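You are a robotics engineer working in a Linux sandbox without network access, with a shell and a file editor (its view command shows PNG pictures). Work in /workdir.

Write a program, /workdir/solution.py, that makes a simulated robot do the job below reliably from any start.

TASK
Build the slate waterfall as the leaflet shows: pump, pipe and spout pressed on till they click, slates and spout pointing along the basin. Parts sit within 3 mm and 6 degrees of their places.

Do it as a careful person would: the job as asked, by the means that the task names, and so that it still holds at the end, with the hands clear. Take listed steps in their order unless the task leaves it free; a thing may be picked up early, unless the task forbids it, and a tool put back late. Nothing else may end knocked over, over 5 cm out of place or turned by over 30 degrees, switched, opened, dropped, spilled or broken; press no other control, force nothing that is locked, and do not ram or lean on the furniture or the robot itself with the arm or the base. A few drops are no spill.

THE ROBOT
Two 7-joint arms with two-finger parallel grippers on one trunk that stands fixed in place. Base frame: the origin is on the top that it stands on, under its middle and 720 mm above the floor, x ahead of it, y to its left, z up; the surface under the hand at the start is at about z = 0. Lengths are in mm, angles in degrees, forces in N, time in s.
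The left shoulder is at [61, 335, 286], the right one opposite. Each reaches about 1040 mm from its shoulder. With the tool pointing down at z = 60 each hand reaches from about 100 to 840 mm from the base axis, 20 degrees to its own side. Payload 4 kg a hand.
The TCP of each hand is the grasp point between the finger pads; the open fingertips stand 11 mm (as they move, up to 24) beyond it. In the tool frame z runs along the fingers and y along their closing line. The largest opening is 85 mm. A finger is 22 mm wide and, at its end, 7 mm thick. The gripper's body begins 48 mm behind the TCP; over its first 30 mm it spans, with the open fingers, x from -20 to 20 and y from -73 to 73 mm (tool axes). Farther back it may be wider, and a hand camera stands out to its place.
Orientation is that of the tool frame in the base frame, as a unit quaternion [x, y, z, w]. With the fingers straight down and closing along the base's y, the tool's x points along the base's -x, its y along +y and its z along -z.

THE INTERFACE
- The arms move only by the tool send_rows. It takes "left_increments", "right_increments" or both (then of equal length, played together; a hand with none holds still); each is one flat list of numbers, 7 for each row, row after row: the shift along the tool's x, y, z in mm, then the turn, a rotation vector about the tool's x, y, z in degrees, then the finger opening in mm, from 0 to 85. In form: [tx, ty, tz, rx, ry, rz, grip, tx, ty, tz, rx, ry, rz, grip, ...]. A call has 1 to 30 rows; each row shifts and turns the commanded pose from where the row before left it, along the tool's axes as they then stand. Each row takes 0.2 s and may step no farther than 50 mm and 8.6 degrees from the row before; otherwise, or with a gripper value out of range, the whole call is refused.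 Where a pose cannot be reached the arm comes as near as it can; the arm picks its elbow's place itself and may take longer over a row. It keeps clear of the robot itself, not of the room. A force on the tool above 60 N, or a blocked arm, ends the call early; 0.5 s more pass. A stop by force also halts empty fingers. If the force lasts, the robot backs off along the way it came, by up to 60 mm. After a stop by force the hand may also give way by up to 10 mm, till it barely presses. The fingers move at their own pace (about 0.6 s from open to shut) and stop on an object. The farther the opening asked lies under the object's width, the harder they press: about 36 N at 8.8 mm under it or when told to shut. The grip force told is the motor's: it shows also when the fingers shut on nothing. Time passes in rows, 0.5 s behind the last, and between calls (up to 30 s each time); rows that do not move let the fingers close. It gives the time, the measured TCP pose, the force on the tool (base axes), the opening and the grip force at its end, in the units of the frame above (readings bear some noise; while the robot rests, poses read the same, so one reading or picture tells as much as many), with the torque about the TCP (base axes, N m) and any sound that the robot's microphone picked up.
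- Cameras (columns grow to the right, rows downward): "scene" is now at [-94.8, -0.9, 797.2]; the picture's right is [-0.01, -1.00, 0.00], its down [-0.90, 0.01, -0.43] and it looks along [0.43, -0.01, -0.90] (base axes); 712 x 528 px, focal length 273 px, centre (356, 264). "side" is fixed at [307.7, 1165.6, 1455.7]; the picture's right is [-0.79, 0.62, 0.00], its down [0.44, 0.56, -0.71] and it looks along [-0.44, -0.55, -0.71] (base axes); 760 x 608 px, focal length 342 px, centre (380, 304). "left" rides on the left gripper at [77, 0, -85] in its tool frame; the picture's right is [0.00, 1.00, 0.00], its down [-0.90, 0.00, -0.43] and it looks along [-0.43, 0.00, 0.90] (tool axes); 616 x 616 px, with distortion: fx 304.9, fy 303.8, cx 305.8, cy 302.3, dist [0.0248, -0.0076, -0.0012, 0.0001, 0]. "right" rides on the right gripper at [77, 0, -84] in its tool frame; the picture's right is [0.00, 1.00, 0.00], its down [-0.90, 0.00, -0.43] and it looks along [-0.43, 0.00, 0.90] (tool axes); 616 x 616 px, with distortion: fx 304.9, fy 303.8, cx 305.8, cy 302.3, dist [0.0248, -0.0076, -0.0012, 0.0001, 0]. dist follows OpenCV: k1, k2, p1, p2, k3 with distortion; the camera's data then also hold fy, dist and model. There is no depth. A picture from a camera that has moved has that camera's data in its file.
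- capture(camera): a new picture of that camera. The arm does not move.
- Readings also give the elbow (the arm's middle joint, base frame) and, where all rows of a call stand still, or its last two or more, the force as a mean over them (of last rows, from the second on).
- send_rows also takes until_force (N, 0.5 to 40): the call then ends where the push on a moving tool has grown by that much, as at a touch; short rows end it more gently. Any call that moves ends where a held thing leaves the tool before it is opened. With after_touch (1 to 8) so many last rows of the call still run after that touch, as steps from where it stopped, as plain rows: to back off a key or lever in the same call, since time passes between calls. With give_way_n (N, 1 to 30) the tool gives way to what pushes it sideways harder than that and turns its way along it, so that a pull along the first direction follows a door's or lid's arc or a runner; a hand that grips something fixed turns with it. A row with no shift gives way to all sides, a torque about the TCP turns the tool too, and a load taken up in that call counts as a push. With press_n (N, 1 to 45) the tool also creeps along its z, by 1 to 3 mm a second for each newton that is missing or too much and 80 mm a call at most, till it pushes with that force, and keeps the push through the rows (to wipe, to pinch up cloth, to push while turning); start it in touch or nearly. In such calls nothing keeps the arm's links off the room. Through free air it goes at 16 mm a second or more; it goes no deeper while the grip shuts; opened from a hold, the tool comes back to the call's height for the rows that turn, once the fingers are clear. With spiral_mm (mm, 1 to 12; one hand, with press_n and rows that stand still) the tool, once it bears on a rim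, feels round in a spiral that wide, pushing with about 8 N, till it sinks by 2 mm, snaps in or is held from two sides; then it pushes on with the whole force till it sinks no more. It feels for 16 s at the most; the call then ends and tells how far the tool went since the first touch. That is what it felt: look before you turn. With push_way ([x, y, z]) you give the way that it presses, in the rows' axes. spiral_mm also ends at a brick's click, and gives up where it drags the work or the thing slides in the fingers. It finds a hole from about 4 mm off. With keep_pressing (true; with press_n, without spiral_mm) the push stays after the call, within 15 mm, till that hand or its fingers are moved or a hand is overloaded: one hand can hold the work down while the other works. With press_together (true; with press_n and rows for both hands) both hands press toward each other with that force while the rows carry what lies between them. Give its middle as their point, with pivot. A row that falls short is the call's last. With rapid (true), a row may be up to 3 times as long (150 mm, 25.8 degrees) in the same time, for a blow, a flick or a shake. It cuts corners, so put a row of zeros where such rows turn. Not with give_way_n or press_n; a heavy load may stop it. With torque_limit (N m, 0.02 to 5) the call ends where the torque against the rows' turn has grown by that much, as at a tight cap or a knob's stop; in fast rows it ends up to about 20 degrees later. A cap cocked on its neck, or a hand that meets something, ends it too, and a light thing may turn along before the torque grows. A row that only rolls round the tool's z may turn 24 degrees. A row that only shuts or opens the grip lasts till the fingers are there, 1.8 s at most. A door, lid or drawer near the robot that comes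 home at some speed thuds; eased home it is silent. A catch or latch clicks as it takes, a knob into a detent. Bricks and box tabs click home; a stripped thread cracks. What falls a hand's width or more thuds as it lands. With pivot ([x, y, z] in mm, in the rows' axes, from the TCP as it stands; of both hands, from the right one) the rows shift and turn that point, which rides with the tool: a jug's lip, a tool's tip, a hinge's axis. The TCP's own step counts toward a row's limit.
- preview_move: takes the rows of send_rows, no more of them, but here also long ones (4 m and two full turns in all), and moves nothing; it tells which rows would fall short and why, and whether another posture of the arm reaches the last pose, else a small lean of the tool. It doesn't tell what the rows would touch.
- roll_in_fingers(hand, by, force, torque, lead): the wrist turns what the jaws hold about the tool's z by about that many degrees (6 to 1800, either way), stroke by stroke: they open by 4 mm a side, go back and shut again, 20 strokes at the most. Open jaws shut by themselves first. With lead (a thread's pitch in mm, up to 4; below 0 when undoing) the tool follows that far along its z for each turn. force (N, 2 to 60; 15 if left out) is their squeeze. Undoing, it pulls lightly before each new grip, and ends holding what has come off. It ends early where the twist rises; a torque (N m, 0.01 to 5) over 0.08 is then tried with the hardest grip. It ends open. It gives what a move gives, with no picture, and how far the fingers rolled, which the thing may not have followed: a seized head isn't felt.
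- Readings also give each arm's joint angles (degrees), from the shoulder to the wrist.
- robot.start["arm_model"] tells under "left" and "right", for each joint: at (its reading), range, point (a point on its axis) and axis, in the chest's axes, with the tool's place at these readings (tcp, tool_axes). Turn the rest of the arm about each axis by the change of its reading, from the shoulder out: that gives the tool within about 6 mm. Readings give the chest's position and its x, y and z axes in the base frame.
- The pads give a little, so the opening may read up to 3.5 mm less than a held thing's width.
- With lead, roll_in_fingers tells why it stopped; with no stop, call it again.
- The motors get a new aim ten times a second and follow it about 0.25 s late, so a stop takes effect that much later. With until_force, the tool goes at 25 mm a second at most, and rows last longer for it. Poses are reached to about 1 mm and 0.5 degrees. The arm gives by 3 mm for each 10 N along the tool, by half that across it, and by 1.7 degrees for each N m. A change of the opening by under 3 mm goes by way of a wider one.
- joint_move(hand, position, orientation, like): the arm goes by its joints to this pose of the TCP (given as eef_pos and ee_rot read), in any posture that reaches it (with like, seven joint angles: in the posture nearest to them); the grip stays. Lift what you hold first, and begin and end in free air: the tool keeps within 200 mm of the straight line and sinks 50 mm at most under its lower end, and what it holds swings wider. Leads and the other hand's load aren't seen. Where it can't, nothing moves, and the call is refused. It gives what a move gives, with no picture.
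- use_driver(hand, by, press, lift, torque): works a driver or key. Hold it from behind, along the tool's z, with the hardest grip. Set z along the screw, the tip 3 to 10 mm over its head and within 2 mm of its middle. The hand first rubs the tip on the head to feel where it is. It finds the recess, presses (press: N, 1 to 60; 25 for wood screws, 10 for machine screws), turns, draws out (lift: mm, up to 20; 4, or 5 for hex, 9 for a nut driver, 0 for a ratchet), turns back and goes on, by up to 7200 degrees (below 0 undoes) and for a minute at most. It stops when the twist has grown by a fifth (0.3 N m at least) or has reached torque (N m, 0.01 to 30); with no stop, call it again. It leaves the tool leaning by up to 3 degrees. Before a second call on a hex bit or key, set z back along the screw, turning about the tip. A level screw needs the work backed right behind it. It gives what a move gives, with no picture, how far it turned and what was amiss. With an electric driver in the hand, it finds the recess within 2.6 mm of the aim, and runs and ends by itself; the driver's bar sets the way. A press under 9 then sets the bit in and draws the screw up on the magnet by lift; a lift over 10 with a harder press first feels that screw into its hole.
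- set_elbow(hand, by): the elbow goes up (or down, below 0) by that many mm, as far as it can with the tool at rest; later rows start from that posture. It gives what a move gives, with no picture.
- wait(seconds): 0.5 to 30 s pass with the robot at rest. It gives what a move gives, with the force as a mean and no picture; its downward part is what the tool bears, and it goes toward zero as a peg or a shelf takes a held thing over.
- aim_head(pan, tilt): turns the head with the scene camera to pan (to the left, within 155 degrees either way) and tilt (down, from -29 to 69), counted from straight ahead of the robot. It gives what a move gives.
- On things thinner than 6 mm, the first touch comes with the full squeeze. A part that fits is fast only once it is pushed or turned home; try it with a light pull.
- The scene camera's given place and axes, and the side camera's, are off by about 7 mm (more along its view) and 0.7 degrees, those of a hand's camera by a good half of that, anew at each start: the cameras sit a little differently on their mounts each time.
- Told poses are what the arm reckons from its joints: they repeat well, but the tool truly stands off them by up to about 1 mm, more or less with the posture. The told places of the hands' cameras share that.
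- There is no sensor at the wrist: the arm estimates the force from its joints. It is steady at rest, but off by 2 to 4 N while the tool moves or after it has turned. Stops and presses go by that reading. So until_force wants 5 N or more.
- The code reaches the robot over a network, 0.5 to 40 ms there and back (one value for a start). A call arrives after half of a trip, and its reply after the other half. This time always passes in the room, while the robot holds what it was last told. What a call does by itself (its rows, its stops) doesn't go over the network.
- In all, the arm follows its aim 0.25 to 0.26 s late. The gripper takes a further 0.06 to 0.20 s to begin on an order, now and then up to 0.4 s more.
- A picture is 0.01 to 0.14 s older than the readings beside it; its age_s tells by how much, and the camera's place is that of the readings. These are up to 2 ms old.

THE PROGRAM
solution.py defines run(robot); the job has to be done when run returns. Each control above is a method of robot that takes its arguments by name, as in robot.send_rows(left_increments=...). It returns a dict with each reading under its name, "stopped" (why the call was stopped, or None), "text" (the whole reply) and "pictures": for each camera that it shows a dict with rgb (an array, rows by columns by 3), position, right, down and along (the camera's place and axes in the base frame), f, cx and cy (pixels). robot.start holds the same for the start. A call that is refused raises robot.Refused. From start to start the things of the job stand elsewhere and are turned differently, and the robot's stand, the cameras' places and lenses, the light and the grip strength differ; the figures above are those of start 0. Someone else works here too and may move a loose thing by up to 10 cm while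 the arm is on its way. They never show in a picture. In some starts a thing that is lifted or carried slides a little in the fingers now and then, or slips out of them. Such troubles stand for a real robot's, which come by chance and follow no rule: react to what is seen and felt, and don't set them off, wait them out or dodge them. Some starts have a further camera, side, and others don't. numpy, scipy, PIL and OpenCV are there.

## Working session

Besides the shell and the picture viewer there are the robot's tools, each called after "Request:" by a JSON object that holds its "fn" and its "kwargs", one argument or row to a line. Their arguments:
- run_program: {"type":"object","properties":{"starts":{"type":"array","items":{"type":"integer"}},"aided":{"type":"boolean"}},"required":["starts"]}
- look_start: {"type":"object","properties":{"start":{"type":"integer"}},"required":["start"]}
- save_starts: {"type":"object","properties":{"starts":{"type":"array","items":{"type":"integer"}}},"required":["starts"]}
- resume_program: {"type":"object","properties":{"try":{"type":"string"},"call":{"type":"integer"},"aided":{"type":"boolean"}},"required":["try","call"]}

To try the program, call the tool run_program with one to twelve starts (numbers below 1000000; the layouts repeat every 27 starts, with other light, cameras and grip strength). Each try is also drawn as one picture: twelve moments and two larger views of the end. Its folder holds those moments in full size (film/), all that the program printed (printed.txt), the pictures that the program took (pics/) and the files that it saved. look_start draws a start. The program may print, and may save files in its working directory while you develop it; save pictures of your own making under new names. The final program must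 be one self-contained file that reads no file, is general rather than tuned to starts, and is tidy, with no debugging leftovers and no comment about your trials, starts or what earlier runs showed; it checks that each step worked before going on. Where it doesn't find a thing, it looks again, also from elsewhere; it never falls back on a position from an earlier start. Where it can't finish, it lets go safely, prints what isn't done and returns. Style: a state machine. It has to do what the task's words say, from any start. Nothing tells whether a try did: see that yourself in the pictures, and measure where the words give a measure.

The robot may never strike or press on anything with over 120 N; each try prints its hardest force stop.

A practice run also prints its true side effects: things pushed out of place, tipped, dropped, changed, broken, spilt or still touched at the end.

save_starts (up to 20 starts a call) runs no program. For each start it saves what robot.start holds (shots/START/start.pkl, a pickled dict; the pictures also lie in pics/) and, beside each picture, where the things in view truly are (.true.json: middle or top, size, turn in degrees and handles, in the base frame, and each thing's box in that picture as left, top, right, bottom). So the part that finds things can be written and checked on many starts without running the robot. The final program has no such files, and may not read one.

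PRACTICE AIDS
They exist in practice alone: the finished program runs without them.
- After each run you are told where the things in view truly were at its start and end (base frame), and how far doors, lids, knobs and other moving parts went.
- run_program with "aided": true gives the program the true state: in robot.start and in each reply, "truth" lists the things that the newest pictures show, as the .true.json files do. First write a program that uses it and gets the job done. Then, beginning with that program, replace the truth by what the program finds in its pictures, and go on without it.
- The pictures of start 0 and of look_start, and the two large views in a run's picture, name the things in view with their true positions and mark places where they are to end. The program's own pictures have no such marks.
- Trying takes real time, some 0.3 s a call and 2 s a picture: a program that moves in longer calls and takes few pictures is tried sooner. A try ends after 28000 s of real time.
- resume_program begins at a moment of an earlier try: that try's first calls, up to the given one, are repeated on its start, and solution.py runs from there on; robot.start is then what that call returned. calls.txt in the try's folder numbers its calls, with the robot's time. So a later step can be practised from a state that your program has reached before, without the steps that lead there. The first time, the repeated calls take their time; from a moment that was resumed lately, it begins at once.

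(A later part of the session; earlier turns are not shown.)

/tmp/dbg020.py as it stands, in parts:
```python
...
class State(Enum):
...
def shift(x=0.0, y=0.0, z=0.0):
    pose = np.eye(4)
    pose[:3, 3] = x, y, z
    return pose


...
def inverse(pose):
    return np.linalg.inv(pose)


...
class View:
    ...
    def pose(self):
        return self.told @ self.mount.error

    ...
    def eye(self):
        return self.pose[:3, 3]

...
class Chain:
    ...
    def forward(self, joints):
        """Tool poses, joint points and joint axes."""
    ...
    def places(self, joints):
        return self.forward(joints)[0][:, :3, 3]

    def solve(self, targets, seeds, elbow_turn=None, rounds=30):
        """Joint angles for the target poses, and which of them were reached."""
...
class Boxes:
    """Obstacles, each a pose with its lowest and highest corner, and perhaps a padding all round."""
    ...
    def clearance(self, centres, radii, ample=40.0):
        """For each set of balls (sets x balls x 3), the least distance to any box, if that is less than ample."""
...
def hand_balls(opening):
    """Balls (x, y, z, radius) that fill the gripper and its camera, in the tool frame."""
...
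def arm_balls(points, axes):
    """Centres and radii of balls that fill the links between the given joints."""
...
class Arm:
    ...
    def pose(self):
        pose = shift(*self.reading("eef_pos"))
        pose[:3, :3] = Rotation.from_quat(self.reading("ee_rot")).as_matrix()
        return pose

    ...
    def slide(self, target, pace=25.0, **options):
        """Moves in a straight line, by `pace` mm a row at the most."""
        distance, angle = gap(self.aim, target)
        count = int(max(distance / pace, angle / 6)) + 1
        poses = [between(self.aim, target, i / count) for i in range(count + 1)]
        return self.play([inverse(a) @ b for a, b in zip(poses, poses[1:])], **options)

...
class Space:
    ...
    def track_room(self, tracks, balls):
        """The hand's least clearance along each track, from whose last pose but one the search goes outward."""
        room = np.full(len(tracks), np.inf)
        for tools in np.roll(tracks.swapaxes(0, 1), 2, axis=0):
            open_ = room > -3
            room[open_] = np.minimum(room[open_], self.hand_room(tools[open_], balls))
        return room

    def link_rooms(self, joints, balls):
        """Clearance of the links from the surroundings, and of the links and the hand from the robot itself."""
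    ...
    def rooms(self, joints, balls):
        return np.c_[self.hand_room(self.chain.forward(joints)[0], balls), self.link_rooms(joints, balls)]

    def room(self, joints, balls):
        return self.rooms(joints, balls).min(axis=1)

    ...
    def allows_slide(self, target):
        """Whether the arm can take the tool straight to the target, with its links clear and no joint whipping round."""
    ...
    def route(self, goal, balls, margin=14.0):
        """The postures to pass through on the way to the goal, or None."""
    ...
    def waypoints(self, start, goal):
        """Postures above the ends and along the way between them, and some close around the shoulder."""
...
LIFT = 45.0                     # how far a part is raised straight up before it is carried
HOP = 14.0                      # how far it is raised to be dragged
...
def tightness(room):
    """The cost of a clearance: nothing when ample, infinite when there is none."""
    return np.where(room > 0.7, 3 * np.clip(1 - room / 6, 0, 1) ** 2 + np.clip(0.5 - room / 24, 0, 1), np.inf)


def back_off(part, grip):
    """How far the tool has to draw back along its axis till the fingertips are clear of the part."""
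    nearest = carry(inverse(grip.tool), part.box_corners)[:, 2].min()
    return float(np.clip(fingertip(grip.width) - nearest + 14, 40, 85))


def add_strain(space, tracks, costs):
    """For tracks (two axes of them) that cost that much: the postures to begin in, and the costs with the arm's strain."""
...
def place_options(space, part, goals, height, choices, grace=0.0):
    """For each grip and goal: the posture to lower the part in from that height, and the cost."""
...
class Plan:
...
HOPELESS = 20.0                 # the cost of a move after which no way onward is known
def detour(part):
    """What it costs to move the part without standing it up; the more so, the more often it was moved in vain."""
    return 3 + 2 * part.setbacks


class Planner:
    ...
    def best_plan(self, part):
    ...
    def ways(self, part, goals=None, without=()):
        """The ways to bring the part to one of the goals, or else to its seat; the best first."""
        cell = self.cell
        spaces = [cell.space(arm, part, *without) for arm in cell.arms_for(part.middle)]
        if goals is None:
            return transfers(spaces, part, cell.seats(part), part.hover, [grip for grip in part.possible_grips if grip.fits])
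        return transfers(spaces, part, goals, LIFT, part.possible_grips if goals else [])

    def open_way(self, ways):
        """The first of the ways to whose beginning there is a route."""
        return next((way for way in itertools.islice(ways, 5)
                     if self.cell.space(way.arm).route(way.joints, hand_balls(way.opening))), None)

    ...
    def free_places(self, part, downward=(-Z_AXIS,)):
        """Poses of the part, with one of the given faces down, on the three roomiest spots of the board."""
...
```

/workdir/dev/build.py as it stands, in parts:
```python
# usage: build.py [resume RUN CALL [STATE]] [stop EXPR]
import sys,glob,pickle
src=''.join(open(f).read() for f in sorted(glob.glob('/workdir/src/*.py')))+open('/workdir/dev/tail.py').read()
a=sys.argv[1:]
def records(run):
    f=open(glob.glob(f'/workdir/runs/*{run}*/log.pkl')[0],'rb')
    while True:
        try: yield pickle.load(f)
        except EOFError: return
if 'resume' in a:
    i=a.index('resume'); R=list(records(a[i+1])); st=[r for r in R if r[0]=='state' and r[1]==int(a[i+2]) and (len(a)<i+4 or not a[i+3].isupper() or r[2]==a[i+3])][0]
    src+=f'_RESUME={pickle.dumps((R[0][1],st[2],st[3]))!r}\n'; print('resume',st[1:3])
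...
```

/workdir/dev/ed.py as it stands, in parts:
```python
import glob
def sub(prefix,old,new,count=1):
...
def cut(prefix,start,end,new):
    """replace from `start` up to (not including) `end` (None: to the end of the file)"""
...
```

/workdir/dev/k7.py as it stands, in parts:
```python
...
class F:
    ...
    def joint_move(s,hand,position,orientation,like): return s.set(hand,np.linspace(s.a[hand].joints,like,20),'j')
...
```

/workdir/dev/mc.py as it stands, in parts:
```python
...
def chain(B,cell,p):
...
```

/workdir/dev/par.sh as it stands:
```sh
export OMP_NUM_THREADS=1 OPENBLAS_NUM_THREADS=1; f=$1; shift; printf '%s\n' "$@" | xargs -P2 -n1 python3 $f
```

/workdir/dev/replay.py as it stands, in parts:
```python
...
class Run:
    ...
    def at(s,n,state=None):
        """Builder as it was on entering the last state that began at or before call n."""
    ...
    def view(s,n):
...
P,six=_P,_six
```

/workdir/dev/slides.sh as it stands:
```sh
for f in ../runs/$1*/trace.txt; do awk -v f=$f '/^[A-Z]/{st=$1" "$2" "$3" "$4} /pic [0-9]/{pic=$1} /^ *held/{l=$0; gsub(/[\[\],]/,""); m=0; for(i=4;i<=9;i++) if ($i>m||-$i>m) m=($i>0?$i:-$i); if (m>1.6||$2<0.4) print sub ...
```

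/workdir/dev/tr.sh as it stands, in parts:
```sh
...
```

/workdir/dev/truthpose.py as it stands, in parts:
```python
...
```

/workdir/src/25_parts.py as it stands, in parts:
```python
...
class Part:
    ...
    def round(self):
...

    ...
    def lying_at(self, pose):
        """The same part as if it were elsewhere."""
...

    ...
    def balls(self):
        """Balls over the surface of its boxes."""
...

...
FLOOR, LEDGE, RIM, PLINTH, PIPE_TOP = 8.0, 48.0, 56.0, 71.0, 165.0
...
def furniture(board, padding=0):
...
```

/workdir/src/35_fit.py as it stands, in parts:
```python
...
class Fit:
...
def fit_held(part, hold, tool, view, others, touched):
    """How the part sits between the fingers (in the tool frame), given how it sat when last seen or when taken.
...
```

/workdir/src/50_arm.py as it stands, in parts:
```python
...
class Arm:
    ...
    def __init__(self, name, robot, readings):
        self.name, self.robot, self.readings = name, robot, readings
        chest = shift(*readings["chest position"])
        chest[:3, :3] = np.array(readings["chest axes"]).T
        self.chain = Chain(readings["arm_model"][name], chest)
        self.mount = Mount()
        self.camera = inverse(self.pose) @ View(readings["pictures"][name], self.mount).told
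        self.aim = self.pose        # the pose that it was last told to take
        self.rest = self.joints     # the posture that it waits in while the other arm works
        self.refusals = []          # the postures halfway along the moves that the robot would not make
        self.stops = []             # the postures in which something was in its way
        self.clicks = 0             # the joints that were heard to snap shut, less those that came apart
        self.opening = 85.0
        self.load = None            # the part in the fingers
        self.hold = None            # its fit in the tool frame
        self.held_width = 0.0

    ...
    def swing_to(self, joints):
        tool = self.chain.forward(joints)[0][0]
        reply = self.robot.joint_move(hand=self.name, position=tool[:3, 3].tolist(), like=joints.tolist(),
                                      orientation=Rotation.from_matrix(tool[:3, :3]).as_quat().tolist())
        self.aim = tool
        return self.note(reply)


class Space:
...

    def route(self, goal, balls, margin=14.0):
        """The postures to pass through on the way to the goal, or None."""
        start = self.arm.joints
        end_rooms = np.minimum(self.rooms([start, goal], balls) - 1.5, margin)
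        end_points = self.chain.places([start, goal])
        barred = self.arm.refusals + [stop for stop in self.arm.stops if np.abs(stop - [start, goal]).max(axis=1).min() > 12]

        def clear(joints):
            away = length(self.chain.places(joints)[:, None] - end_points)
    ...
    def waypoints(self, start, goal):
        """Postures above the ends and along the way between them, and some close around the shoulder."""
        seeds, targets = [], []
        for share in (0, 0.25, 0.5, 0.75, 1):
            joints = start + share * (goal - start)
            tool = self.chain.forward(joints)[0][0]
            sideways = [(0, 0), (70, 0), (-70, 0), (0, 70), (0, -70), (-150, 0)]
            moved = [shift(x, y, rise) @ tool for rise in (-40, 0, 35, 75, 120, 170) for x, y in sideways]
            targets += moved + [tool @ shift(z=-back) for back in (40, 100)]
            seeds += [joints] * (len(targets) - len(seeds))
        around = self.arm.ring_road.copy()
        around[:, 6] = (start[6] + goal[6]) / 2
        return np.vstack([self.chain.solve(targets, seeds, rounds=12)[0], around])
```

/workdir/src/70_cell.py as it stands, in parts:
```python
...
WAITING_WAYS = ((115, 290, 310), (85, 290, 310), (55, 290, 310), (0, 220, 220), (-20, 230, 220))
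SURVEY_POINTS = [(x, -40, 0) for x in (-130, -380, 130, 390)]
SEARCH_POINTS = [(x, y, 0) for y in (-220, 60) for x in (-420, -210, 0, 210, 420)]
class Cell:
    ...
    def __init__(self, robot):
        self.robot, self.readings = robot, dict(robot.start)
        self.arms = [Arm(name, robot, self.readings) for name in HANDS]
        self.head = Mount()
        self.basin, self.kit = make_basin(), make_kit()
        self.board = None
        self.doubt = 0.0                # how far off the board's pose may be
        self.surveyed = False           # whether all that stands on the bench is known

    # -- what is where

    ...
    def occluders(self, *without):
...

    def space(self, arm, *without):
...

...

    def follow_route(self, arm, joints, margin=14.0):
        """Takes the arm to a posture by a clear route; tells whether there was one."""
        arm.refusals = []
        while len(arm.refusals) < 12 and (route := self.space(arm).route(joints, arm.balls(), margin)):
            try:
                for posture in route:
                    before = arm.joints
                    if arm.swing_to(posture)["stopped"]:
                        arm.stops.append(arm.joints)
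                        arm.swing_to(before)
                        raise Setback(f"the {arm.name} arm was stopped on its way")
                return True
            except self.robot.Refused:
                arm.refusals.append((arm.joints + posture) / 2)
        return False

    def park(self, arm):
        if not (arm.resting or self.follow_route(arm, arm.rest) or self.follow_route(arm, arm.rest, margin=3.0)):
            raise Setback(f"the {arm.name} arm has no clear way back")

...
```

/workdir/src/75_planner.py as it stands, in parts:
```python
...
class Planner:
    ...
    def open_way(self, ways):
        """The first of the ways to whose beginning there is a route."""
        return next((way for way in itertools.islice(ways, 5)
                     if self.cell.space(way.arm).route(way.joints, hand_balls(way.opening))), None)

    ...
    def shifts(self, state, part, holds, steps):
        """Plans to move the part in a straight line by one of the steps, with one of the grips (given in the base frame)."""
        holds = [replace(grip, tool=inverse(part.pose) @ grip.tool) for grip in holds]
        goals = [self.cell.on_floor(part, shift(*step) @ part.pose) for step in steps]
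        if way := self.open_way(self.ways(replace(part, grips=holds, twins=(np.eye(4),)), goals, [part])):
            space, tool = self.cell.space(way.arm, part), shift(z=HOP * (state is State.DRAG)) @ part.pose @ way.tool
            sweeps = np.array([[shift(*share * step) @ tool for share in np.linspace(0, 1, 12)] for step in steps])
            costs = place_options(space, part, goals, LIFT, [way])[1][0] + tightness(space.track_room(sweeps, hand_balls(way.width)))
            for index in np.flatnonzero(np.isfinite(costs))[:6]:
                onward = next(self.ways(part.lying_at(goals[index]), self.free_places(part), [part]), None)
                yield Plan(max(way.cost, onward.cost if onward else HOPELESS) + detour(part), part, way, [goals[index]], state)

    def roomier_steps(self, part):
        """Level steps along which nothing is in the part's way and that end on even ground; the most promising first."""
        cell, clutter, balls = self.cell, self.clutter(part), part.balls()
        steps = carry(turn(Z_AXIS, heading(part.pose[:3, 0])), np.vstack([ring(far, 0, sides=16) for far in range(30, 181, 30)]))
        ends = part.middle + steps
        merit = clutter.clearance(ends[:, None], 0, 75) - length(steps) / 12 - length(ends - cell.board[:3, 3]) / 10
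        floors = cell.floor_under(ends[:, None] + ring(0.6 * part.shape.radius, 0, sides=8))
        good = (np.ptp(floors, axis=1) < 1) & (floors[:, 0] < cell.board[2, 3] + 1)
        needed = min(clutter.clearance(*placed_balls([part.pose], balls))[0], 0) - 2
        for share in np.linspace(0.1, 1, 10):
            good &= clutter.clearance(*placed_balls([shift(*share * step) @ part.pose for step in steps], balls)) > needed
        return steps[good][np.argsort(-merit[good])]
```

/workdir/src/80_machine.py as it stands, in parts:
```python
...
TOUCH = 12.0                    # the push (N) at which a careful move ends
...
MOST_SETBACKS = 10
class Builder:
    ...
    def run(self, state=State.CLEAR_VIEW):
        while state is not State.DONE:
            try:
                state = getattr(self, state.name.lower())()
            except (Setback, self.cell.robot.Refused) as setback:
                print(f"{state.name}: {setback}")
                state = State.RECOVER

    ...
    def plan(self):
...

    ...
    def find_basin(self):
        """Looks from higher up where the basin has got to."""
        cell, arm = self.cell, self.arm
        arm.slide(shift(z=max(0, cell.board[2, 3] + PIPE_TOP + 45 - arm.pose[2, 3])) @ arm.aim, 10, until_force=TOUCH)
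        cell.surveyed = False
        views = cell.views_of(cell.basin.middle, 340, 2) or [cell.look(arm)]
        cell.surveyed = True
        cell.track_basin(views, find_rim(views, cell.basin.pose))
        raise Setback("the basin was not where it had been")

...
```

```bash
cd /workdir/dev; cat > /tmp/q.py <<'E'
import sys; sys.path.insert(0,'/workdir/dev')
from replay import *
R=Run('020_start120')
B=R.at(514,'PLAN'); cell=B.cell; p=B.part; pl=B.planner; a=cell.arms[1]; print(a.refusals,a.stops)
ws=list(itertools.islice(pl.ways(p,pl.free_places(p)),3))
for w in ws[:2]:
    sp=cell.space(a); b=hand_balls(w.opening)
    J=np.linspace(a.joints,w.joints,14); print(np.c_[a.chain.places(J),sp.rooms(J,b)].round())
    print([ (m,sp.route(w.joints,b,m) is not None) for m in (14,10,6,3)])
    N=sp.waypoints(a.joints,w.joints); ok=sp.room(N,b)>14; N=N[ok]; d=np.abs(N-w.joints).max(axis=1); 
    for i in np.argsort(d)[:14]: print(N[i].round(),a.chain.places(N[i])[0].round(),sp.rooms(np.linspace(N[i],w.joints,20),b).min(axis=0).round(),sp.rooms(np.linspace(N[i],a.joints,30),b).min(axis=0).round())
E
python3 /tmp/q.py; bash tr.sh 020_start120 500 514 all | cut -c1-120
```

```text
[] []
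[[ 303. -435.  143.   40.    6.   40.]
 [ 304. -431.  136.   40.    5.   40.]
 [ 305. -427.  130.   40.   -8.   40.]
 [ 305. -424.  124.   40.  -19.   40.]
 [ 305. -421.  117.   37.  -27.   40.]
 [ 305. -420.  111.   30.  -44.   40.]
 [ 305. -419.  106.   24.  -60.   40.]
 [ 305. -419.  101.   17.  -56.   40.]
 [ 306. -420.   96.   13.  -52.   40.]
 [ 307. -422.   93.   10.  -42.   40.]
 [ 310. -424.   91.    9.  -27.   40.]
 [ 313. -427.   89.   12.   -9.   40.]
 [ 318. -430.   89.   19.   10.   40.]
 [ 325. -433.   91.   30.   31.   40.]]
[(14, False), (10, False), (6, False), (3, False)]
[ 15.  33.  35. 121.  -7.  48.  45.] [ 325. -433.   91.] [30. 31. 40.] [  9. -59.  40.]
[ 17.  28.  37. 119.  -5.  54.  44.] [ 325. -433.  126.] [30. 18. 40.] [ 32. -65.  40.]
[ 13.  38.  32. 122. -11.  41.  47.] [ 325. -433.   51.] [18. 31. 40.] [ -7. -59.  40.]
[ 23.  37.  30. 123. -13.  43.  38.] [ 325. -363.   51.] [14. 31. 40.] [ 19. -56.  40.]
[ 18.  29.  37. 116.  -5.  56.  43.] [ 337. -428.  129.] [30. 21. 40.] [ 33. -69.  40.]
[ 25.  32.  34. 122. -10.  50.  36.] [ 325. -363.   91.] [25. 31. 40.] [ 33. -61.  40.]
[ 12.  43.  31. 109. -12.  50.  45.] [ 395. -433.   51.] [30. 31. 40.] [  9. -73.  40.]
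[ 27.  27.  36. 120.  -7.  56.  34.] [ 325. -363.  126.] [30. 31. 40.] [ 40. -58.  40.]
[ 16.  27.  37. 133.  -5.  40.  46.] [ 255. -433.   91.] [12. 25. 40.] [ 23. -52.  40.]
[ 14.  38.  33. 107. -10.  56.  44.] [ 395. -433.   91.] [30. 31. 40.] [ 24. -67.  40.]
[ 15.  35.  35. 106.  -8.  61.  44.] [ 395. -433.  126.] [30. 23. 40.] [ 38. -68.  40.]
[ 30.  23.  38. 117.  -4.  63.  32.] [ 325. -363.  166.] [30. 31. 40.] [ 40. -51.  40.]
[ 15.  22.  42. 142.   1.  31.  47.] [ 214. -450.   95.] [23. 15. 40.] [ 32. -28.  40.]
[ 32.  18.  41. 113.  -2.  71.  31.] [ 325. -363.  211.] [30. 31. 40.] [ 40. -55.  40.]
[[ 303. -435.  143.   40.    6.   40.]
 [ 294. -419.  133.   40.    3.   40.]
 [ 284. -407.  124.   40.  -10.   40.]
 [ 274. -398.  116.   40.  -19.   40.]
 [ 265. -393.  110.   40.  -29.   40.]
 [ 258. -391.  104.   40.  -45.   40.]
 [ 253. -391.   98.   40.  -47.   40.]
 [ 251. -394.   94.   40.  -32.   40.]
 [ 252. -398.   91.   40.  -15.   40.]
 [ 257. -402.   88.   27.   -4.   40.]
 [ 266. -406.   85.   11.   -2.   40.]
 [ 278. -408.   84.    4.    9.   40.]
 [ 294. -407.   82.   10.   24.   40.]
 [ 313. -404.   81.   29.   40.   40.]]
[(14, False), (10, True), (6, True), (3, True)]
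[ 12.  31.   0. 129.  36.  44.  23.] [ 313. -404.   81.] [29. 40. 40.] [  4. -51.  40.]
[ 11.  26.  -2. 128.  33.  50.  28.] [ 313. -404.  116.] [29. 37. 40.] [ 30. -45.  40.]
[ 14.  38.   2. 130.  40.  37.  17.] [ 313. -404.   41.] [19. 40. 40.] [-13. -52.  40.]
[ 13.  27.  -3. 126.  31.  52.  26.] [ 321. -385.  116.] [29. 40. 40.] [ 34. -47.  40.]
[ 20.  33.  -4. 125.  29.  49.  17.] [ 313. -334.   81.] [29. 40. 40.] [ 40. -49.  40.]
[ 21.  39.  -3. 126.  33.  43.  13.] [ 313. -334.   41.] [28. 40. 40.] [ 28. -56.  40.]
[ 14.  21.  -2. 140.  34.  45.  21.] [ 243. -404.  116.] [24. 40. 40.] [ 40. -22.  40.]
[ 19.  28.  -6. 124.  27.  55.  21.] [ 313. -334.  116.] [29. 40. 40.] [ 40. -46.  40.]
[ 10.  41.   0. 118.  36.  45.  26.] [ 383. -404.   41.] [24. 40. 40.] [ -6. -57.  40.]
[ 16.  28.   1. 142.  39.  37.  14.] [ 243. -404.   81.] [ 8. 40. 40.] [ 19. -33.  40.]
[  9.  36.  -1. 117.  33.  51.  30.] [ 383. -404.   81.] [28. 35. 40.] [ 10. -60.  40.]
[  9.  20.  -3. 125.  30.  58.  32.] [ 313. -404.  156.] [29. 37. 40.] [ 40. -36.  40.]
[  8.  31.  -2. 115.  31.  56.  33.] [ 383. -404.  116.] [29. 29. 40.] [ 29. -62.  40.]
[ 18.  13.  -5. 142.  32.  43.  14.] [ 249. -368.  127.] [29. 40. 40.] [ 40. -22.  40.]
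#500 s r  -> [760.5,-294.5,121.3] F[0.5,0.5,-0.9] w47.1  
VERIFY first fern #500 t=1039
#501 joint r  -> [790.3,-270.5,177.2] F[-0.5,0.5,-1.2] w47.1  
#502 pic 154 right
#503 joint r  -> [676.9,-339.5,145.0] F[-1.5,1.6,1.1] w47.1  
#504 pic 155 right
  basin True [710.1,-346.9,-29.9] yaw 179.9 tilt 0.0
  in place first fern True [-0.9,0.4,0.3,-0.1,-0.3,0.0]
CHOOSE first fern #504 t=1050
LOCATE second fern #504 t=1050
#505 joint r  -> [443.7,-286.0,78.3] F[0.1,-1.2,0.9] w47.1  
#506 joint r  -> [266.0,-413.5,135.5] F[0.8,-0.4,1.2] w47.1  
#507 pic 156 right
#508 joint r  -> [389.6,-173.4,215.0] F[-2.4,1.4,-0.4] w47.1  
#509 joint r  -> [218.3,-416.7,171.0] F[-0.5,2.0,-0.2] w47.1  
#510 joint r  -> [191.7,-444.5,165.4] F[0.5,0.0,-0.7] w47.1  
#511 joint r  -> [194.6,-496.9,125.9] F[1.0,0.6,0.0] w47.1  
#512 joint r  -> [323.4,-378.4,150.3] F[-1.2,-1.9,-0.1] w47.1  
#513 joint r  -> [303.3,-435.3,142.2] F[0.1,-0.2,1.5] w47.1  
#514 pic 157 right
  sighting second fern 0.72 [294.9,-444.9,-29.6] yaw -113.6 tilt 0.0
PLAN second fern #514 t=1071
!! PLAN: the second fern can't be taken where it lies
RECOVER second fern #514 t=1071
CHOOSE second fern #514 t=1071
LOCATE second fern #514 t=1071
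```

```bash
cd /workdir/dev; python3 - <<'E'
from ed import *
sub('50','''        self.refusals = []          #''','''        self.trail = []             # the postures that it lately came through
        self.refusals = []          #''')
sub('50','''        tool = self.chain.forward(joints)[0][0]
        reply = self.robot.joint_move(''','''        tool = self.chain.forward(joints)[0][0]
        self.trail = [*self.trail[-11:], self.joints]
        reply = self.robot.joint_move(''')
sub('50','''"""Postures above the ends and along the way between them, and some close around the shoulder."""''','''"""Postures above the ends and along the way between them, some close around the shoulder, and the way it came."""''')
sub('50',"rounds=12)[0], around])","rounds=12)[0], around, *self.arm.trail])")
E
cat > /tmp/q.py <<'E'
import sys; sys.path.insert(0,'/workdir/dev')
from replay import *
R=Run('020_start120')
for n in (514,522,530,538):
    B=R.at(n,'PLAN'); cell=B.cell; p=B.part; pl=B.planner; a=cell.arms[1]
    a.trail=[np.array(r[4]['right_joint angles']) for k,r in R.calls.items() if k<n and r[2]=='joint_move'][-13:-1]
    t=time.time(); plan=pl.best_plan(p); print(n,plan and (round(plan.cost,1),len(plan.places)),round(time.time()-t,1))
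E
python3 /tmp/q.py; bash slides.sh 020 | cut -c1-200; bash tr.sh 020_start103 240 256 | cut -c1-150
```

```text
020_start103 AIM grate #148 t=278 #149 held 0.85 moved [-1.7, 0.0, 2.2, -0.0, -0.1, -0.1]
020_start103 AIM medium slate #214 #219 held 0.83 moved [-0.6, 0.1, 5.5, -0.0, 0.1, 0.9]
020_start103 LOWER first fern #333 #338 held 0.84 moved [-1.1, -0.0, 1.7, -0.0, 2.0, 0.0]
020_start118 AIM pipe #188 t=453 #193 held 0.77 moved [-0.1, 0.0, 1.8, -0.0, -0.1, 0.0]
020_start118 LOWER medium slate #324 #326 held 0.79 moved [0.4, 0.1, 4.0, 0.0, -0.1, 1.5]
020_start118 AIM short slate #354 #355 held 0.75 moved [-0.4, 0.1, 3.0, -0.0, -0.1, 1.1]
020_start120 AIM medium slate #246 #251 held 0.79 moved [-0.6, 0.0, 2.8, -0.0, -0.0, 1.4]
020_start130 AIM pump #47 t=118 #48 held 0.77 moved [-1.0, -0.0, 5.5, -0.0, 0.0, 0.1]
020_start130 AIM medium slate #216 #217 held 0.83 moved [-0.8, 0.0, 4.4, -0.0, 0.1, 1.3]
020_start84/ PICK spout #402 t=828 #410 held 0.69 moved [-1.4, -0.3, 0.1, 2.0, 5.4, 25.3]
020_start84/ RECOVER spout #458 t=924 #459 held 0.69 moved [3.6, -0.1, -21.9, -0.0, 0.0, -0.1]
020_start93/ LOWER pump #52 t=123 #55 held 0.79 moved [-1.6, -0.0, 4.2, -0.0, -0.0, 0.1]
020_start93/ AIM long slate #193 #194 held 0.77 moved [-0.2, -0.1, 4.2, -0.0, 0.5, 1.0]
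020_start93/ AIM second fern #371 #372 held 0.79 moved [0.9, -0.0, 4.2, -0.0, 0.1, 0.0]
#242 s r UF12 -> [550.6,-393.7,3.5] F[-0.3,1.8,0.4] w62.1  
SET_DOWN short slate #245 t=449
#246 joint r  -> [396.0,-292.4,47.6] F[1.2,2.5,-1.8] w0.0 stopped: the held thing left the tool
!! SET_DOWN: the short slate slipped out of the fingers
RECOVER short slate #247 t=453
#248 s r UF12 -> [394.9,-293.8,92.2] F[1.0,-0.7,0.8] w52.9  
CHOOSE short slate #248 t=456
LOCATE short slate #248 t=456
  sighting short slate 0.73 [475.3,-357.3,-31.5] yaw 128.3 tilt 0.0
  sighting short slate 0.79 [475.7,-356.6,-29.9] yaw 127.8 tilt 0.0
PLAN short slate #256 t=470
  plan short slate right aside 0 cost 2.4 w 44 open 62.0 tool [10.8,0.0,26.5] yaw 180.0 tilt 170.0
PICK short slate #256 t=470Traceback (most recent call last):
  File "/tmp/q.py", line 6, in <module>
    a.trail=[np.array(r[4]['right_joint angles']) for k,r in R.calls.items() if k<n and r[2]=='joint_move'][-13:-1]
                      ~~~~^^^^^^^^^^^^^^^^^^^^^^
TypeError: string indices must be integers, not 'str'
```

```bash
cd /workdir/dev; sed -i "s/and r\[2\]=='joint_move'\]/and r[2]=='joint_move' and isinstance(r[4],dict)]/" /tmp/q.py; python3 /tmp/q.py; grep -h REFUSED ../runs/020_*/trace.txt | cut -c1-170 | sed 's/#[0-9]*//; s/[0-9]\+/N/g' | sort | uniq -c; grep -h "stopped" ../runs/020_*/trace.txt | sed 's/.*stopped/stopped/; s/[0-9.]\+/N/g' | sort | uniq -c; bash par.sh hreg.py 020_start84 020_start90 020_start109 020_start120| cut -c1-200
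```

```text
514 None 24.8
522 (np.float64(4.8), 0) 2.3
530 (np.float64(4.8), 0) 2.3
538 (np.float64(4.8), 0) 2.6
      3      joint_move REFUSED it found no way there; nothing moved
      1 stopped (left hand): the held thing left the tool; the commanded pose is now the measured one 
      2 stopped (right hand): the held thing left the tool; the commanded pose is now the measured one 
      1 stopped in row N (left hand): the force on the tool changed by as much as was asked; the commanded pose now lies on the row's line, as far along as the tool got 
      2 stopped in row N (right hand): the arm was blocked (upper arm on something outside); the commanded pose is now the measured one 
      1 stopped in row N (right hand): the force on the tool changed by as much as was asked; the commanded pose now lies on the row's line, as far along as the tool got 
      2 stopped in row N (right hand): the held thing left the tool; the commanded pose is now the measured one 
020_start90 53 51s rms [0.44 0.57 0.4  0.55] pip0.73 pum0.57 blo0.84 gra0.69 sla0.65 spo0.55 fer0.78
020_start84 68 70s rms [1.37 1.12 8.07 4.25] pum0.78 pip0.70 blo0.60 gra0.67 sla0.53 spo0.51
  84 AIM spout #413  0.72 mv [-0.0,0.0,0.0,0.0,-0.0,-0.0] err [-5.0,-1.2,-0.3,4.9]
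  84 AIM spout #415  0.78 mv [0.0,-0.0,0.0,0.0,0.0,-0.0] err [-5.6,-2.0,0.2,4.9]
  84 AIM spout #417  0.76 mv [-0.0,0.0,-0.0,0.0,-0.0,-0.0] err [-5.3,-1.6,0.1,4.9]
  84 LOWER spout #419  0.77 mv [-0.0,-0.0,0.0,0.0,-0.0,-0.0] err [-5.4,-1.4,-0.5,4.9]
  84 AIM spout #461 T 0.66 mv [-3.5,0.1,-5.6,0.0,7.9,0.2] err [0.1,1.0,-14.5,8.0]
  84 AIM spout #463  0.59 mv [-0.0,0.0,-0.0,0.0,0.0,0.0] err [-0.8,2.0,-15.0,7.6]
  84 AIM spout #465  0.55 mv [-0.0,0.0,-0.0,0.0,0.0,0.0] err [-0.9,1.8,-15.2,7.6]
  84 LOWER spout #467  0.63 mv [-0.0,-0.0,-0.0,0.0,0.0,-0.0] err [-0.8,1.4,-14.2,8.0]
  84 LOWER spout #470  0.63 mv [-0.0,0.0,-0.0,0.0,-0.0,0.0] err [-0.3,1.4,-14.5,7.2]
020_start109 52 50s rms [0.57 0.74 0.47 0.34] pum0.69 blo0.85 pip0.67 gra0.60 sla0.65 spo0.75 fer0.51
020_start120 59 63s rms [0.63 0.43 0.35 0.3 ] pum0.74 blo0.93 pip0.71 gra0.72 sla0.70 spo0.49 fer0.74
```

```bash
cd /workdir/dev; grep -H -B7 -A4 "blocked" ../runs/020_*/trace.txt | cut -c9-190
```

```text
020_start120/trace.txt-    #340 send_ r  -> [500.8, -233.7, 61.3] F[1.7, 0.1, -2.0] w78.3  
020_start120/trace.txt-    #341 joint r  -> [520.3, -301.7, 31.5] F[-0.6, -0.1, -0.5] w78.3  
020_start120/trace.txt-    #342 pic 111 right
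020_start120/trace.txt-    #343 send_ r  -> [520.2, -301.7, 31.2] F[-0.7, -0.3, -0.3] w78.3  
020_start120/trace.txt-    #344 send_ r {'until_force': 12.0} -> [520.2, -301.5, -8.5] F[1.9, -0.3, -0.4] w78.3  
020_start120/trace.txt-    #345 send_ r  -> [520.2, -301.5, -8.4] F[1.1, -0.6, -0.5] w51.7  
020_start120/trace.txt-    #346 send_ r  -> [520.7, -301.5, 6.2] F[1.5, -0.2, -2.4] w51.7  
020_start120/trace.txt:    #347 send_ r {'until_force': 12.0} -> [527.7, -316.9, 6.0] F[1.5, 3.3, 1.7] w51.7 stopped in row 7 (right hand): the arm was blocked (upper arm on somethin
020_start120/trace.txt:    #348 send_ r {'until_force': 12.0} -> [528.1, -316.7, 6.9] F[-1.5, 5.2, 1.0] w51.7 stopped in row 2 (right hand): the arm was blocked (upper arm on somethi
020_start120/trace.txt-    #349 send_ r  -> [527.6, -321.2, 6.5] F[-2.6, -2.0, 0.0] w78.3  
020_start120/trace.txt-    #350 send_ r  -> [525.5, -322.9, 43.6] F[-2.3, -2.3, -2.3] w78.3  
020_start120/trace.txt-CHOOSE spout #350 t=664 cpu=140 real=1387
020_start120/trace.txt-LOCATE spout #350 t=664 cpu=140 real=1387
```

```bash
cd /workdir/dev; bash tr.sh 020_start120 330 440 all | cut -c1-170 | grep  "sighting\|plan\|!!\|^SHOVE\|^DRAG\|^SET\|^PICK\|in place"; cat > /tmp/q.py <<'E'
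import sys; sys.path.insert(0,'/workdir/dev')
from replay import *
R=Run('020_start120')
B=R.at(340,'DRAG'); cell=B.cell; p=B.part; a=cell.arms[1]; sp=cell.space(a,p); print(P(p.pose),P(B.aside[0]),B.transfer.joints)
for n in range(341,351):
    r=R.calls[n][4]
    if 'right_joint angles' in r and n!=342:
        q=np.array(r['right_joint angles']); t,pts,ax=a.chain.forward(q); L=arm_balls(pts,ax)
        print(n,q,r['right_elbow'],sp.link_rooms([q],hand_balls(60)),[round(float(Boxes([b]).clearance(*L)[0])) for b in furniture(cell.board)])
g=B.aside[0]@B.transfer.tool; q=a.chain.solve([g],[q])[0]; print(q,sp.link_rooms(q,hand_balls(60)))
R=Run('020_start84'); B=R.at(403,'PICK'); a=B.transfer.arm; hold=Fit(1,inverse(B.transfer.tool)); a.load=B.part
for n in (410,413,415):
    v=R.view(n); tool=v.told@inverse(a.camera); h=fit_held(B.part,hold,tool,v,B.cell.occluders(),False); print(n,round(h.score,2),six(h.pose@inverse(hold.pose))); hold=h
E
python3 /tmp/q.py
```

```text
!! CARRY: the spout slipped out of the fingers
  sighting spout 0.72 [511.0,-317.1,-17.7] yaw 102.8 tilt 91.5
  sighting spout 0.73 [510.1,-317.2,-18.7] yaw 103.1 tilt 91.8
  plan spout right aside 1 cost 1.0 w 60.0 open 78.0 tool [10.1,12.6,13.3] yaw -175.4 tilt 88.2
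DRAG spout #339 t=632
  sighting spout 0.68 [508.9,-332.1,-18.5] yaw 95.3 tilt 91.1
  plan spout right aside 1 cost 1.0 w 60.0 open 78.0 tool [9.7,12.5,13.2] yaw -168.7 tilt 88.9
DRAG spout #354 t=671
  sighting spout 0.69 [511.7,-360.7,-18.2] yaw 93.8 tilt 92.1
  plan spout right aside 1 cost 7.2 w 50 open 68.0 tool [14.0,20.2,15.0] yaw -90.0 tilt 90.0
PICK spout #369 t=713
SET_DOWN spout #377 t=754
  sighting spout 0.67 [367.1,-328.8,-17.7] yaw 58.6 tilt 93.2
  plan spout right aside 1 cost 7.2 w 50 open 68.0 tool [14.0,20.2,15.0] yaw -90.0 tilt 90.0
PICK spout #387 t=774
SET_DOWN spout #395 t=814
  sighting spout 0.68 [366.5,-328.3,-18.4] yaw 58.5 tilt 92.4
  plan spout right aside 1 cost 12.3 w 22 open 28.0 tool [-11.3,16.9,30.9] yaw -56.2 tilt 140.0
PICK spout #405 t=834
SET_DOWN spout #414 t=875
  sighting spout 0.85 [490.0,-345.2,-30.1] yaw -1.3 tilt 0.0
  plan spout right aside 0 cost 2.8 w 22 open 40.0 tool [2.3,-0.5,29.3] yaw 168.8 tilt 170.0
PICK spout #429 t=907
[510.1, -317.2, -18.7] yaw 103.1 tilt 91.8 [516.9, -346.5, -17.6] yaw 103.1 tilt 91.8 [  3.33  42.07   0.   103.06   0.    34.86  -3.35]
341 [  2.4  41.9  -1.3 103.2   1.2  34.7  -4.4] [341.0, -323.0, 598.9] [[ 6.77 40.  ]] [40, 40, 40, 40, 40, 40, 40, 40, 7, 40, 40, 40, 40, 40, 40]
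343 [  2.4  42.   -1.2 103.2   1.2  34.7  -4.4] [341.0, -323.0, 598.9] [[ 6.79 40.  ]] [40, 40, 40, 40, 40, 40, 40, 40, 7, 40, 40, 40, 40, 40, 40]
344 [  2.6  46.7  -1.  103.8   1.3  29.5  -4.5] [366.0, -321.1, 574.0] [[ 8.9 40. ]] [40, 40, 40, 40, 40, 40, 40, 40, 9, 40, 40, 40, 40, 40, 40]
345 [  2.6  46.7  -1.  103.8   1.3  29.5  -4.5] [366.2, -321.2, 575.0] [[ 8.9 40. ]] [40, 40, 40, 40, 40, 40, 40, 40, 9, 40, 40, 40, 40, 40, 40]
346 [  2.5  45.   -1.1 103.6   1.2  31.4  -4.4] [356.9, -322.0, 584.1] [[ 7.98 40.  ]] [40, 40, 40, 40, 40, 40, 40, 40, 8, 40, 40, 40, 40, 40, 40]
347 [  0.4  45.4  -1.4 102.4   1.7  32.   -1.4] [359.0, -333.0, 582.2] [[-2.95 40.  ]] [40, 40, 40, 40, 40, 40, 40, 40, -3, 40, 40, 40, 40, 40, 40]
348 [  0.2  45.2  -1.5 102.6   1.4  31.8  -1. ] [358.0, -334.0, 581.9] [[-4. 40.]] [40, 40, 40, 40, 40, 40, 40, 40, -4, 40, 40, 40, 40, 40, 40]
349 [  1.   45.2  -0.5 102.7   1.8  31.6  -1.9] [358.9, -330.2, 582.1] [[ 0.17 40.  ]] [40, 40, 40, 40, 40, 40, 40, 40, 0, 40, 40, 40, 40, 40, 40]
350 [  0.3  41.   -0.9 101.8   1.5  37.3  -1.4] [335.9, -334.0, 604.0] [[-3.61 40.  ]] [40, 40, 40, 40, 40, 40, 40, 40, -4, 40, 40, 40, 40, 40, 40]
[[ -0.86  47.11  -0.87 102.42   1.25  30.47  -0.82]] [[-9.69 40.  ]]
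410 0.53 [0.1, -0.2, 0.0, -0.0, 0.0, 0.2]
413 0.61 [-0.0, 0.0, -0.0, -0.0, 0.0, 0.0]
415 0.65 [-0.0, -0.0, -0.0, 0.0, 0.0, 0.0]
```

```bash
cd /workdir/dev; python3 - <<'E'
from ed import *
cut('75','''        if way := self.open_way(self.ways(replace(part, grips=holds''','''    def roomier_steps''','''        if not (way := self.open_way(self.ways(replace(part, grips=holds, twins=(np.eye(4),)), goals, [part]))):
            return
        space, tool = self.cell.space(way.arm, part), shift(z=HOP * (state is State.DRAG)) @ part.pose @ way.tool
        back = way.tool @ shift(z=-back_off(part, way))
        tracks = np.array([[part.pose @ back, *(shift(*share * step) @ tool for share in np.linspace(0, 1, 12)), goal @ back]
                           for step, goal in zip(steps, goals)])
        costs = place_options(space, part, goals, LIFT, [way])[1][0] + tightness(space.track_room(tracks, hand_balls(way.width)))
        joints, costs = add_strain(space, tracks, costs)
        for index in np.flatnonzero(np.isfinite(costs))[:6]:
            if start := self.open_way([replace(way, joints=joints[index])]):
                onward = next(self.ways(part.lying_at(goals[index]), self.free_places(part), [part]), None)
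                yield Plan(max(way.cost, onward.cost if onward else HOPELESS) + detour(part), part, start, [goals[index]], state)

''')
sub('50',"    def route(self, goal, balls, margin=14.0):","    def route(self, goal, balls, margin):")
sub('75',"route(way.joints, hand_balls(way.opening))), None)","route(way.joints, hand_balls(way.opening), self.cell.margin)), None)")
sub('70','''        self.surveyed = False           # whether all that stands on the bench is known
''','''        self.surveyed = False           # whether all that stands on the bench is known
        self.margin = WIDE_MARGIN       # how far a route keeps from everything
''')
sub('70','''SURVEY_POINTS =''','''WIDE_MARGIN, NARROW_MARGIN = 14.0, 5.0
SURVEY_POINTS =''')
sub('70',"    def follow_route(self, arm, joints, margin=14.0):","    def follow_route(self, arm, joints, margin=None):")
sub('70',"route(joints, arm.balls(), margin)):","route(joints, arm.balls(), margin or self.margin)):")
sub('70',"self.follow_route(arm, arm.rest, margin=3.0)","self.follow_route(arm, arm.rest, NARROW_MARGIN)")
sub('80','''        while state is not State.DONE:
''','''        while state is not State.DONE:
            self.cell.margin = WIDE_MARGIN if self.part.setbacks < MOST_SETBACKS / 3 else NARROW_MARGIN
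''')
sub('80','''        arm.slide(shift(z=max(0, cell.board[2, 3] + PIPE_TOP + 45 - arm.pose[2, 3])) @ arm.aim, 10, until_force=TOUCH)
''','''        above = shift(z=max(0, cell.board[2, 3] + PIPE_TOP + 45 - arm.pose[2, 3])) @ arm.aim
        if cell.space(arm).allows_slide(above):
            arm.slide(above, 10, until_force=TOUCH)
''')
E
cat > /tmp/q.py <<'E'
import sys; sys.path.insert(0,'/workdir/dev')
from replay import *
R=Run('020_start120')
for n in (339,354,369,387,405):
    B=R.at(n,'PLAN'); cell=B.cell; p=B.part; pl=B.planner; a=cell.arms[1]
    t=time.time(); plan=pl.best_plan(p); print(n,plan and (plan.state,round(plan.cost,1),len(plan.places),plan.transfer.joints.round(),P(plan.places[0])),round(time.time()-t,1))
n=514; B=R.at(n,'PLAN'); cell=B.cell; a=cell.arms[1]; cell.margin=5
a.trail=[np.array(r[4]['right_joint angles']) for k,r in R.calls.items() if k<n and r[2]=='joint_move' and isinstance(r[4],dict)][-13:-1]
print(B.planner.best_plan(B.part).cost)
E
python3 /tmp/q.py; cat mc.py | head -40
```

```text
339 (<State.DRAG: 8>, 27.0, 1, array([ 26.,  46.,  35., 104., -38.,  42.,  30.]), '[516.9, -346.5, -17.6] yaw 103.1 tilt 91.8') 13.5
354 (<State.DRAG: 8>, 29.0, 1, array([ 24.,  46.,  35., 104., -38.,  42.,  12.]), '[511.7, -362.0, -17.1] yaw 95.3 tilt 91.1') 16.3
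369 (<State.PICK: 9>, np.float64(18.2), 1, array([  7.,  43.,   0., 100.,  17.,  41., -16.]), '[365.4, -331.5, -18.9] yaw 60.0 tilt 90.0') 23.1
387 (<State.PICK: 9>, np.float64(20.2), 1, array([  8.,  36.,   0., 118.,  11.,  36., -49.]), '[365.4, -331.5, -18.9] yaw 60.0 tilt 90.0') 28.3
405 (<State.PICK: 9>, np.float64(13.3), 1, array([ -6.,  71.,  35.,  78., -41., 101.,  33.]), '[490.5, -346.4, -29.9] yaw -0.0 tilt 0.0') 38.9
4.808305623674028
from layouts import *
from scipy.optimize import minimize
def surface(p):
    pts=[]
    for c,_ in p.shape.solids:
        h=ConvexHull(c); w=np.random.default_rng(0).dirichlet([.5]*3,60)
        for s in h.simplices:
            tri=c[s]; pts.append(tri); 
            if length(np.cross(tri[1]-tri[0],tri[2]-tri[0]))>60: pts.append(w@tri)
    return np.vstack(pts)
def rest(cell,p,pose):
    pts=surface(p); boxes=[(cell.board,*b) for b in SUPPORTS[:2]]; com=np.array(p.shape.middle)*[1,1,.7]
    def at(x):
        q=about(carry(pose,com),twist([0,0,0,x[0],x[1],0]))@pose; w=carry(q,pts)
        return shift(z=(np.maximum(top_of(boxes,w),cell.board[2,3]-10)-w[:,2]).max())@q
    r=minimize(lambda x:carry(at(x),com)[2],[0,0],method='Nelder-Mead',options=dict(initial_simplex=[[0,0],[3,0],[0,3]],xatol=.2,fatol=.01))
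    return at(r.x if length(r.x)>2 else (0,0))
def chain(B,cell,p):
    s=''
    for _ in range(6):
        pl=B.planner.best_plan(p)
        if pl is None: return s+'FAIL'
        T=pl.transfer; q=pl.part; s+=f"{pl.state.name[0]}{'' if q is p else q.name[:3]}:{T.arm.name[0]}{pl.cost:.0f} "
        if not pl.places: return s
        q.pose=rest(cell,q,pl.places[place_options(cell.space(T.arm,q),q,pl.places,LIFT,[T])[1][0].argmin()])
    return s+'FAIL-LOOP'
if __name__=='__main__':
  for seed in map(int,sys.argv[1:]):
    rng=np.random.default_rng(seed); n=rng.integers(27); k=rng.choice([0,0,1,1,3,4,5,6,7,8,9]); B,cell=setup(n,k); p=cell.kit[k]; t=time.time(); clutter=B.planner.clutter(p); old=p.pose
    for _ in range(300):
        d=rng.uniform(-100,100,2); q=shift(*d)@about(p.middle,turn(Z_AXIS,rng.uniform(0,360) if k!=3 else rng.uniform(-30,30)))@levelled(old,p.shape.middle)
        loc=carry(inverse(cell.board)@q,p.shape.middle)
        if length(d)>100 or abs(loc[0])>460 or not -250<loc[1]<135: continue
        if clutter.clearance(*placed_balls([cell.on_floor(p,q)],p.balls()))[0]>2: p.pose=rest(cell,p,q); break
    loc=carry(inverse(cell.board),p.middle); d=f'{seed} L{n} {p.name} {loc[:2].round()} yaw {heading((inverse(cell.board)@p.pose)[:3,0]):.0f} tilt {tilt(p.pose):.0f}:'
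    print(d,chain(B,cell,p),f'[{time.time()-t:.0f}s]',flush=True)
```

```bash
cd /workdir; python3 dev/build.py; du -sh runs; df -h /workdir | tail -1
```

```text
4.4G	runs
/dev/vda        252G  6.6G   75G   9% /
```

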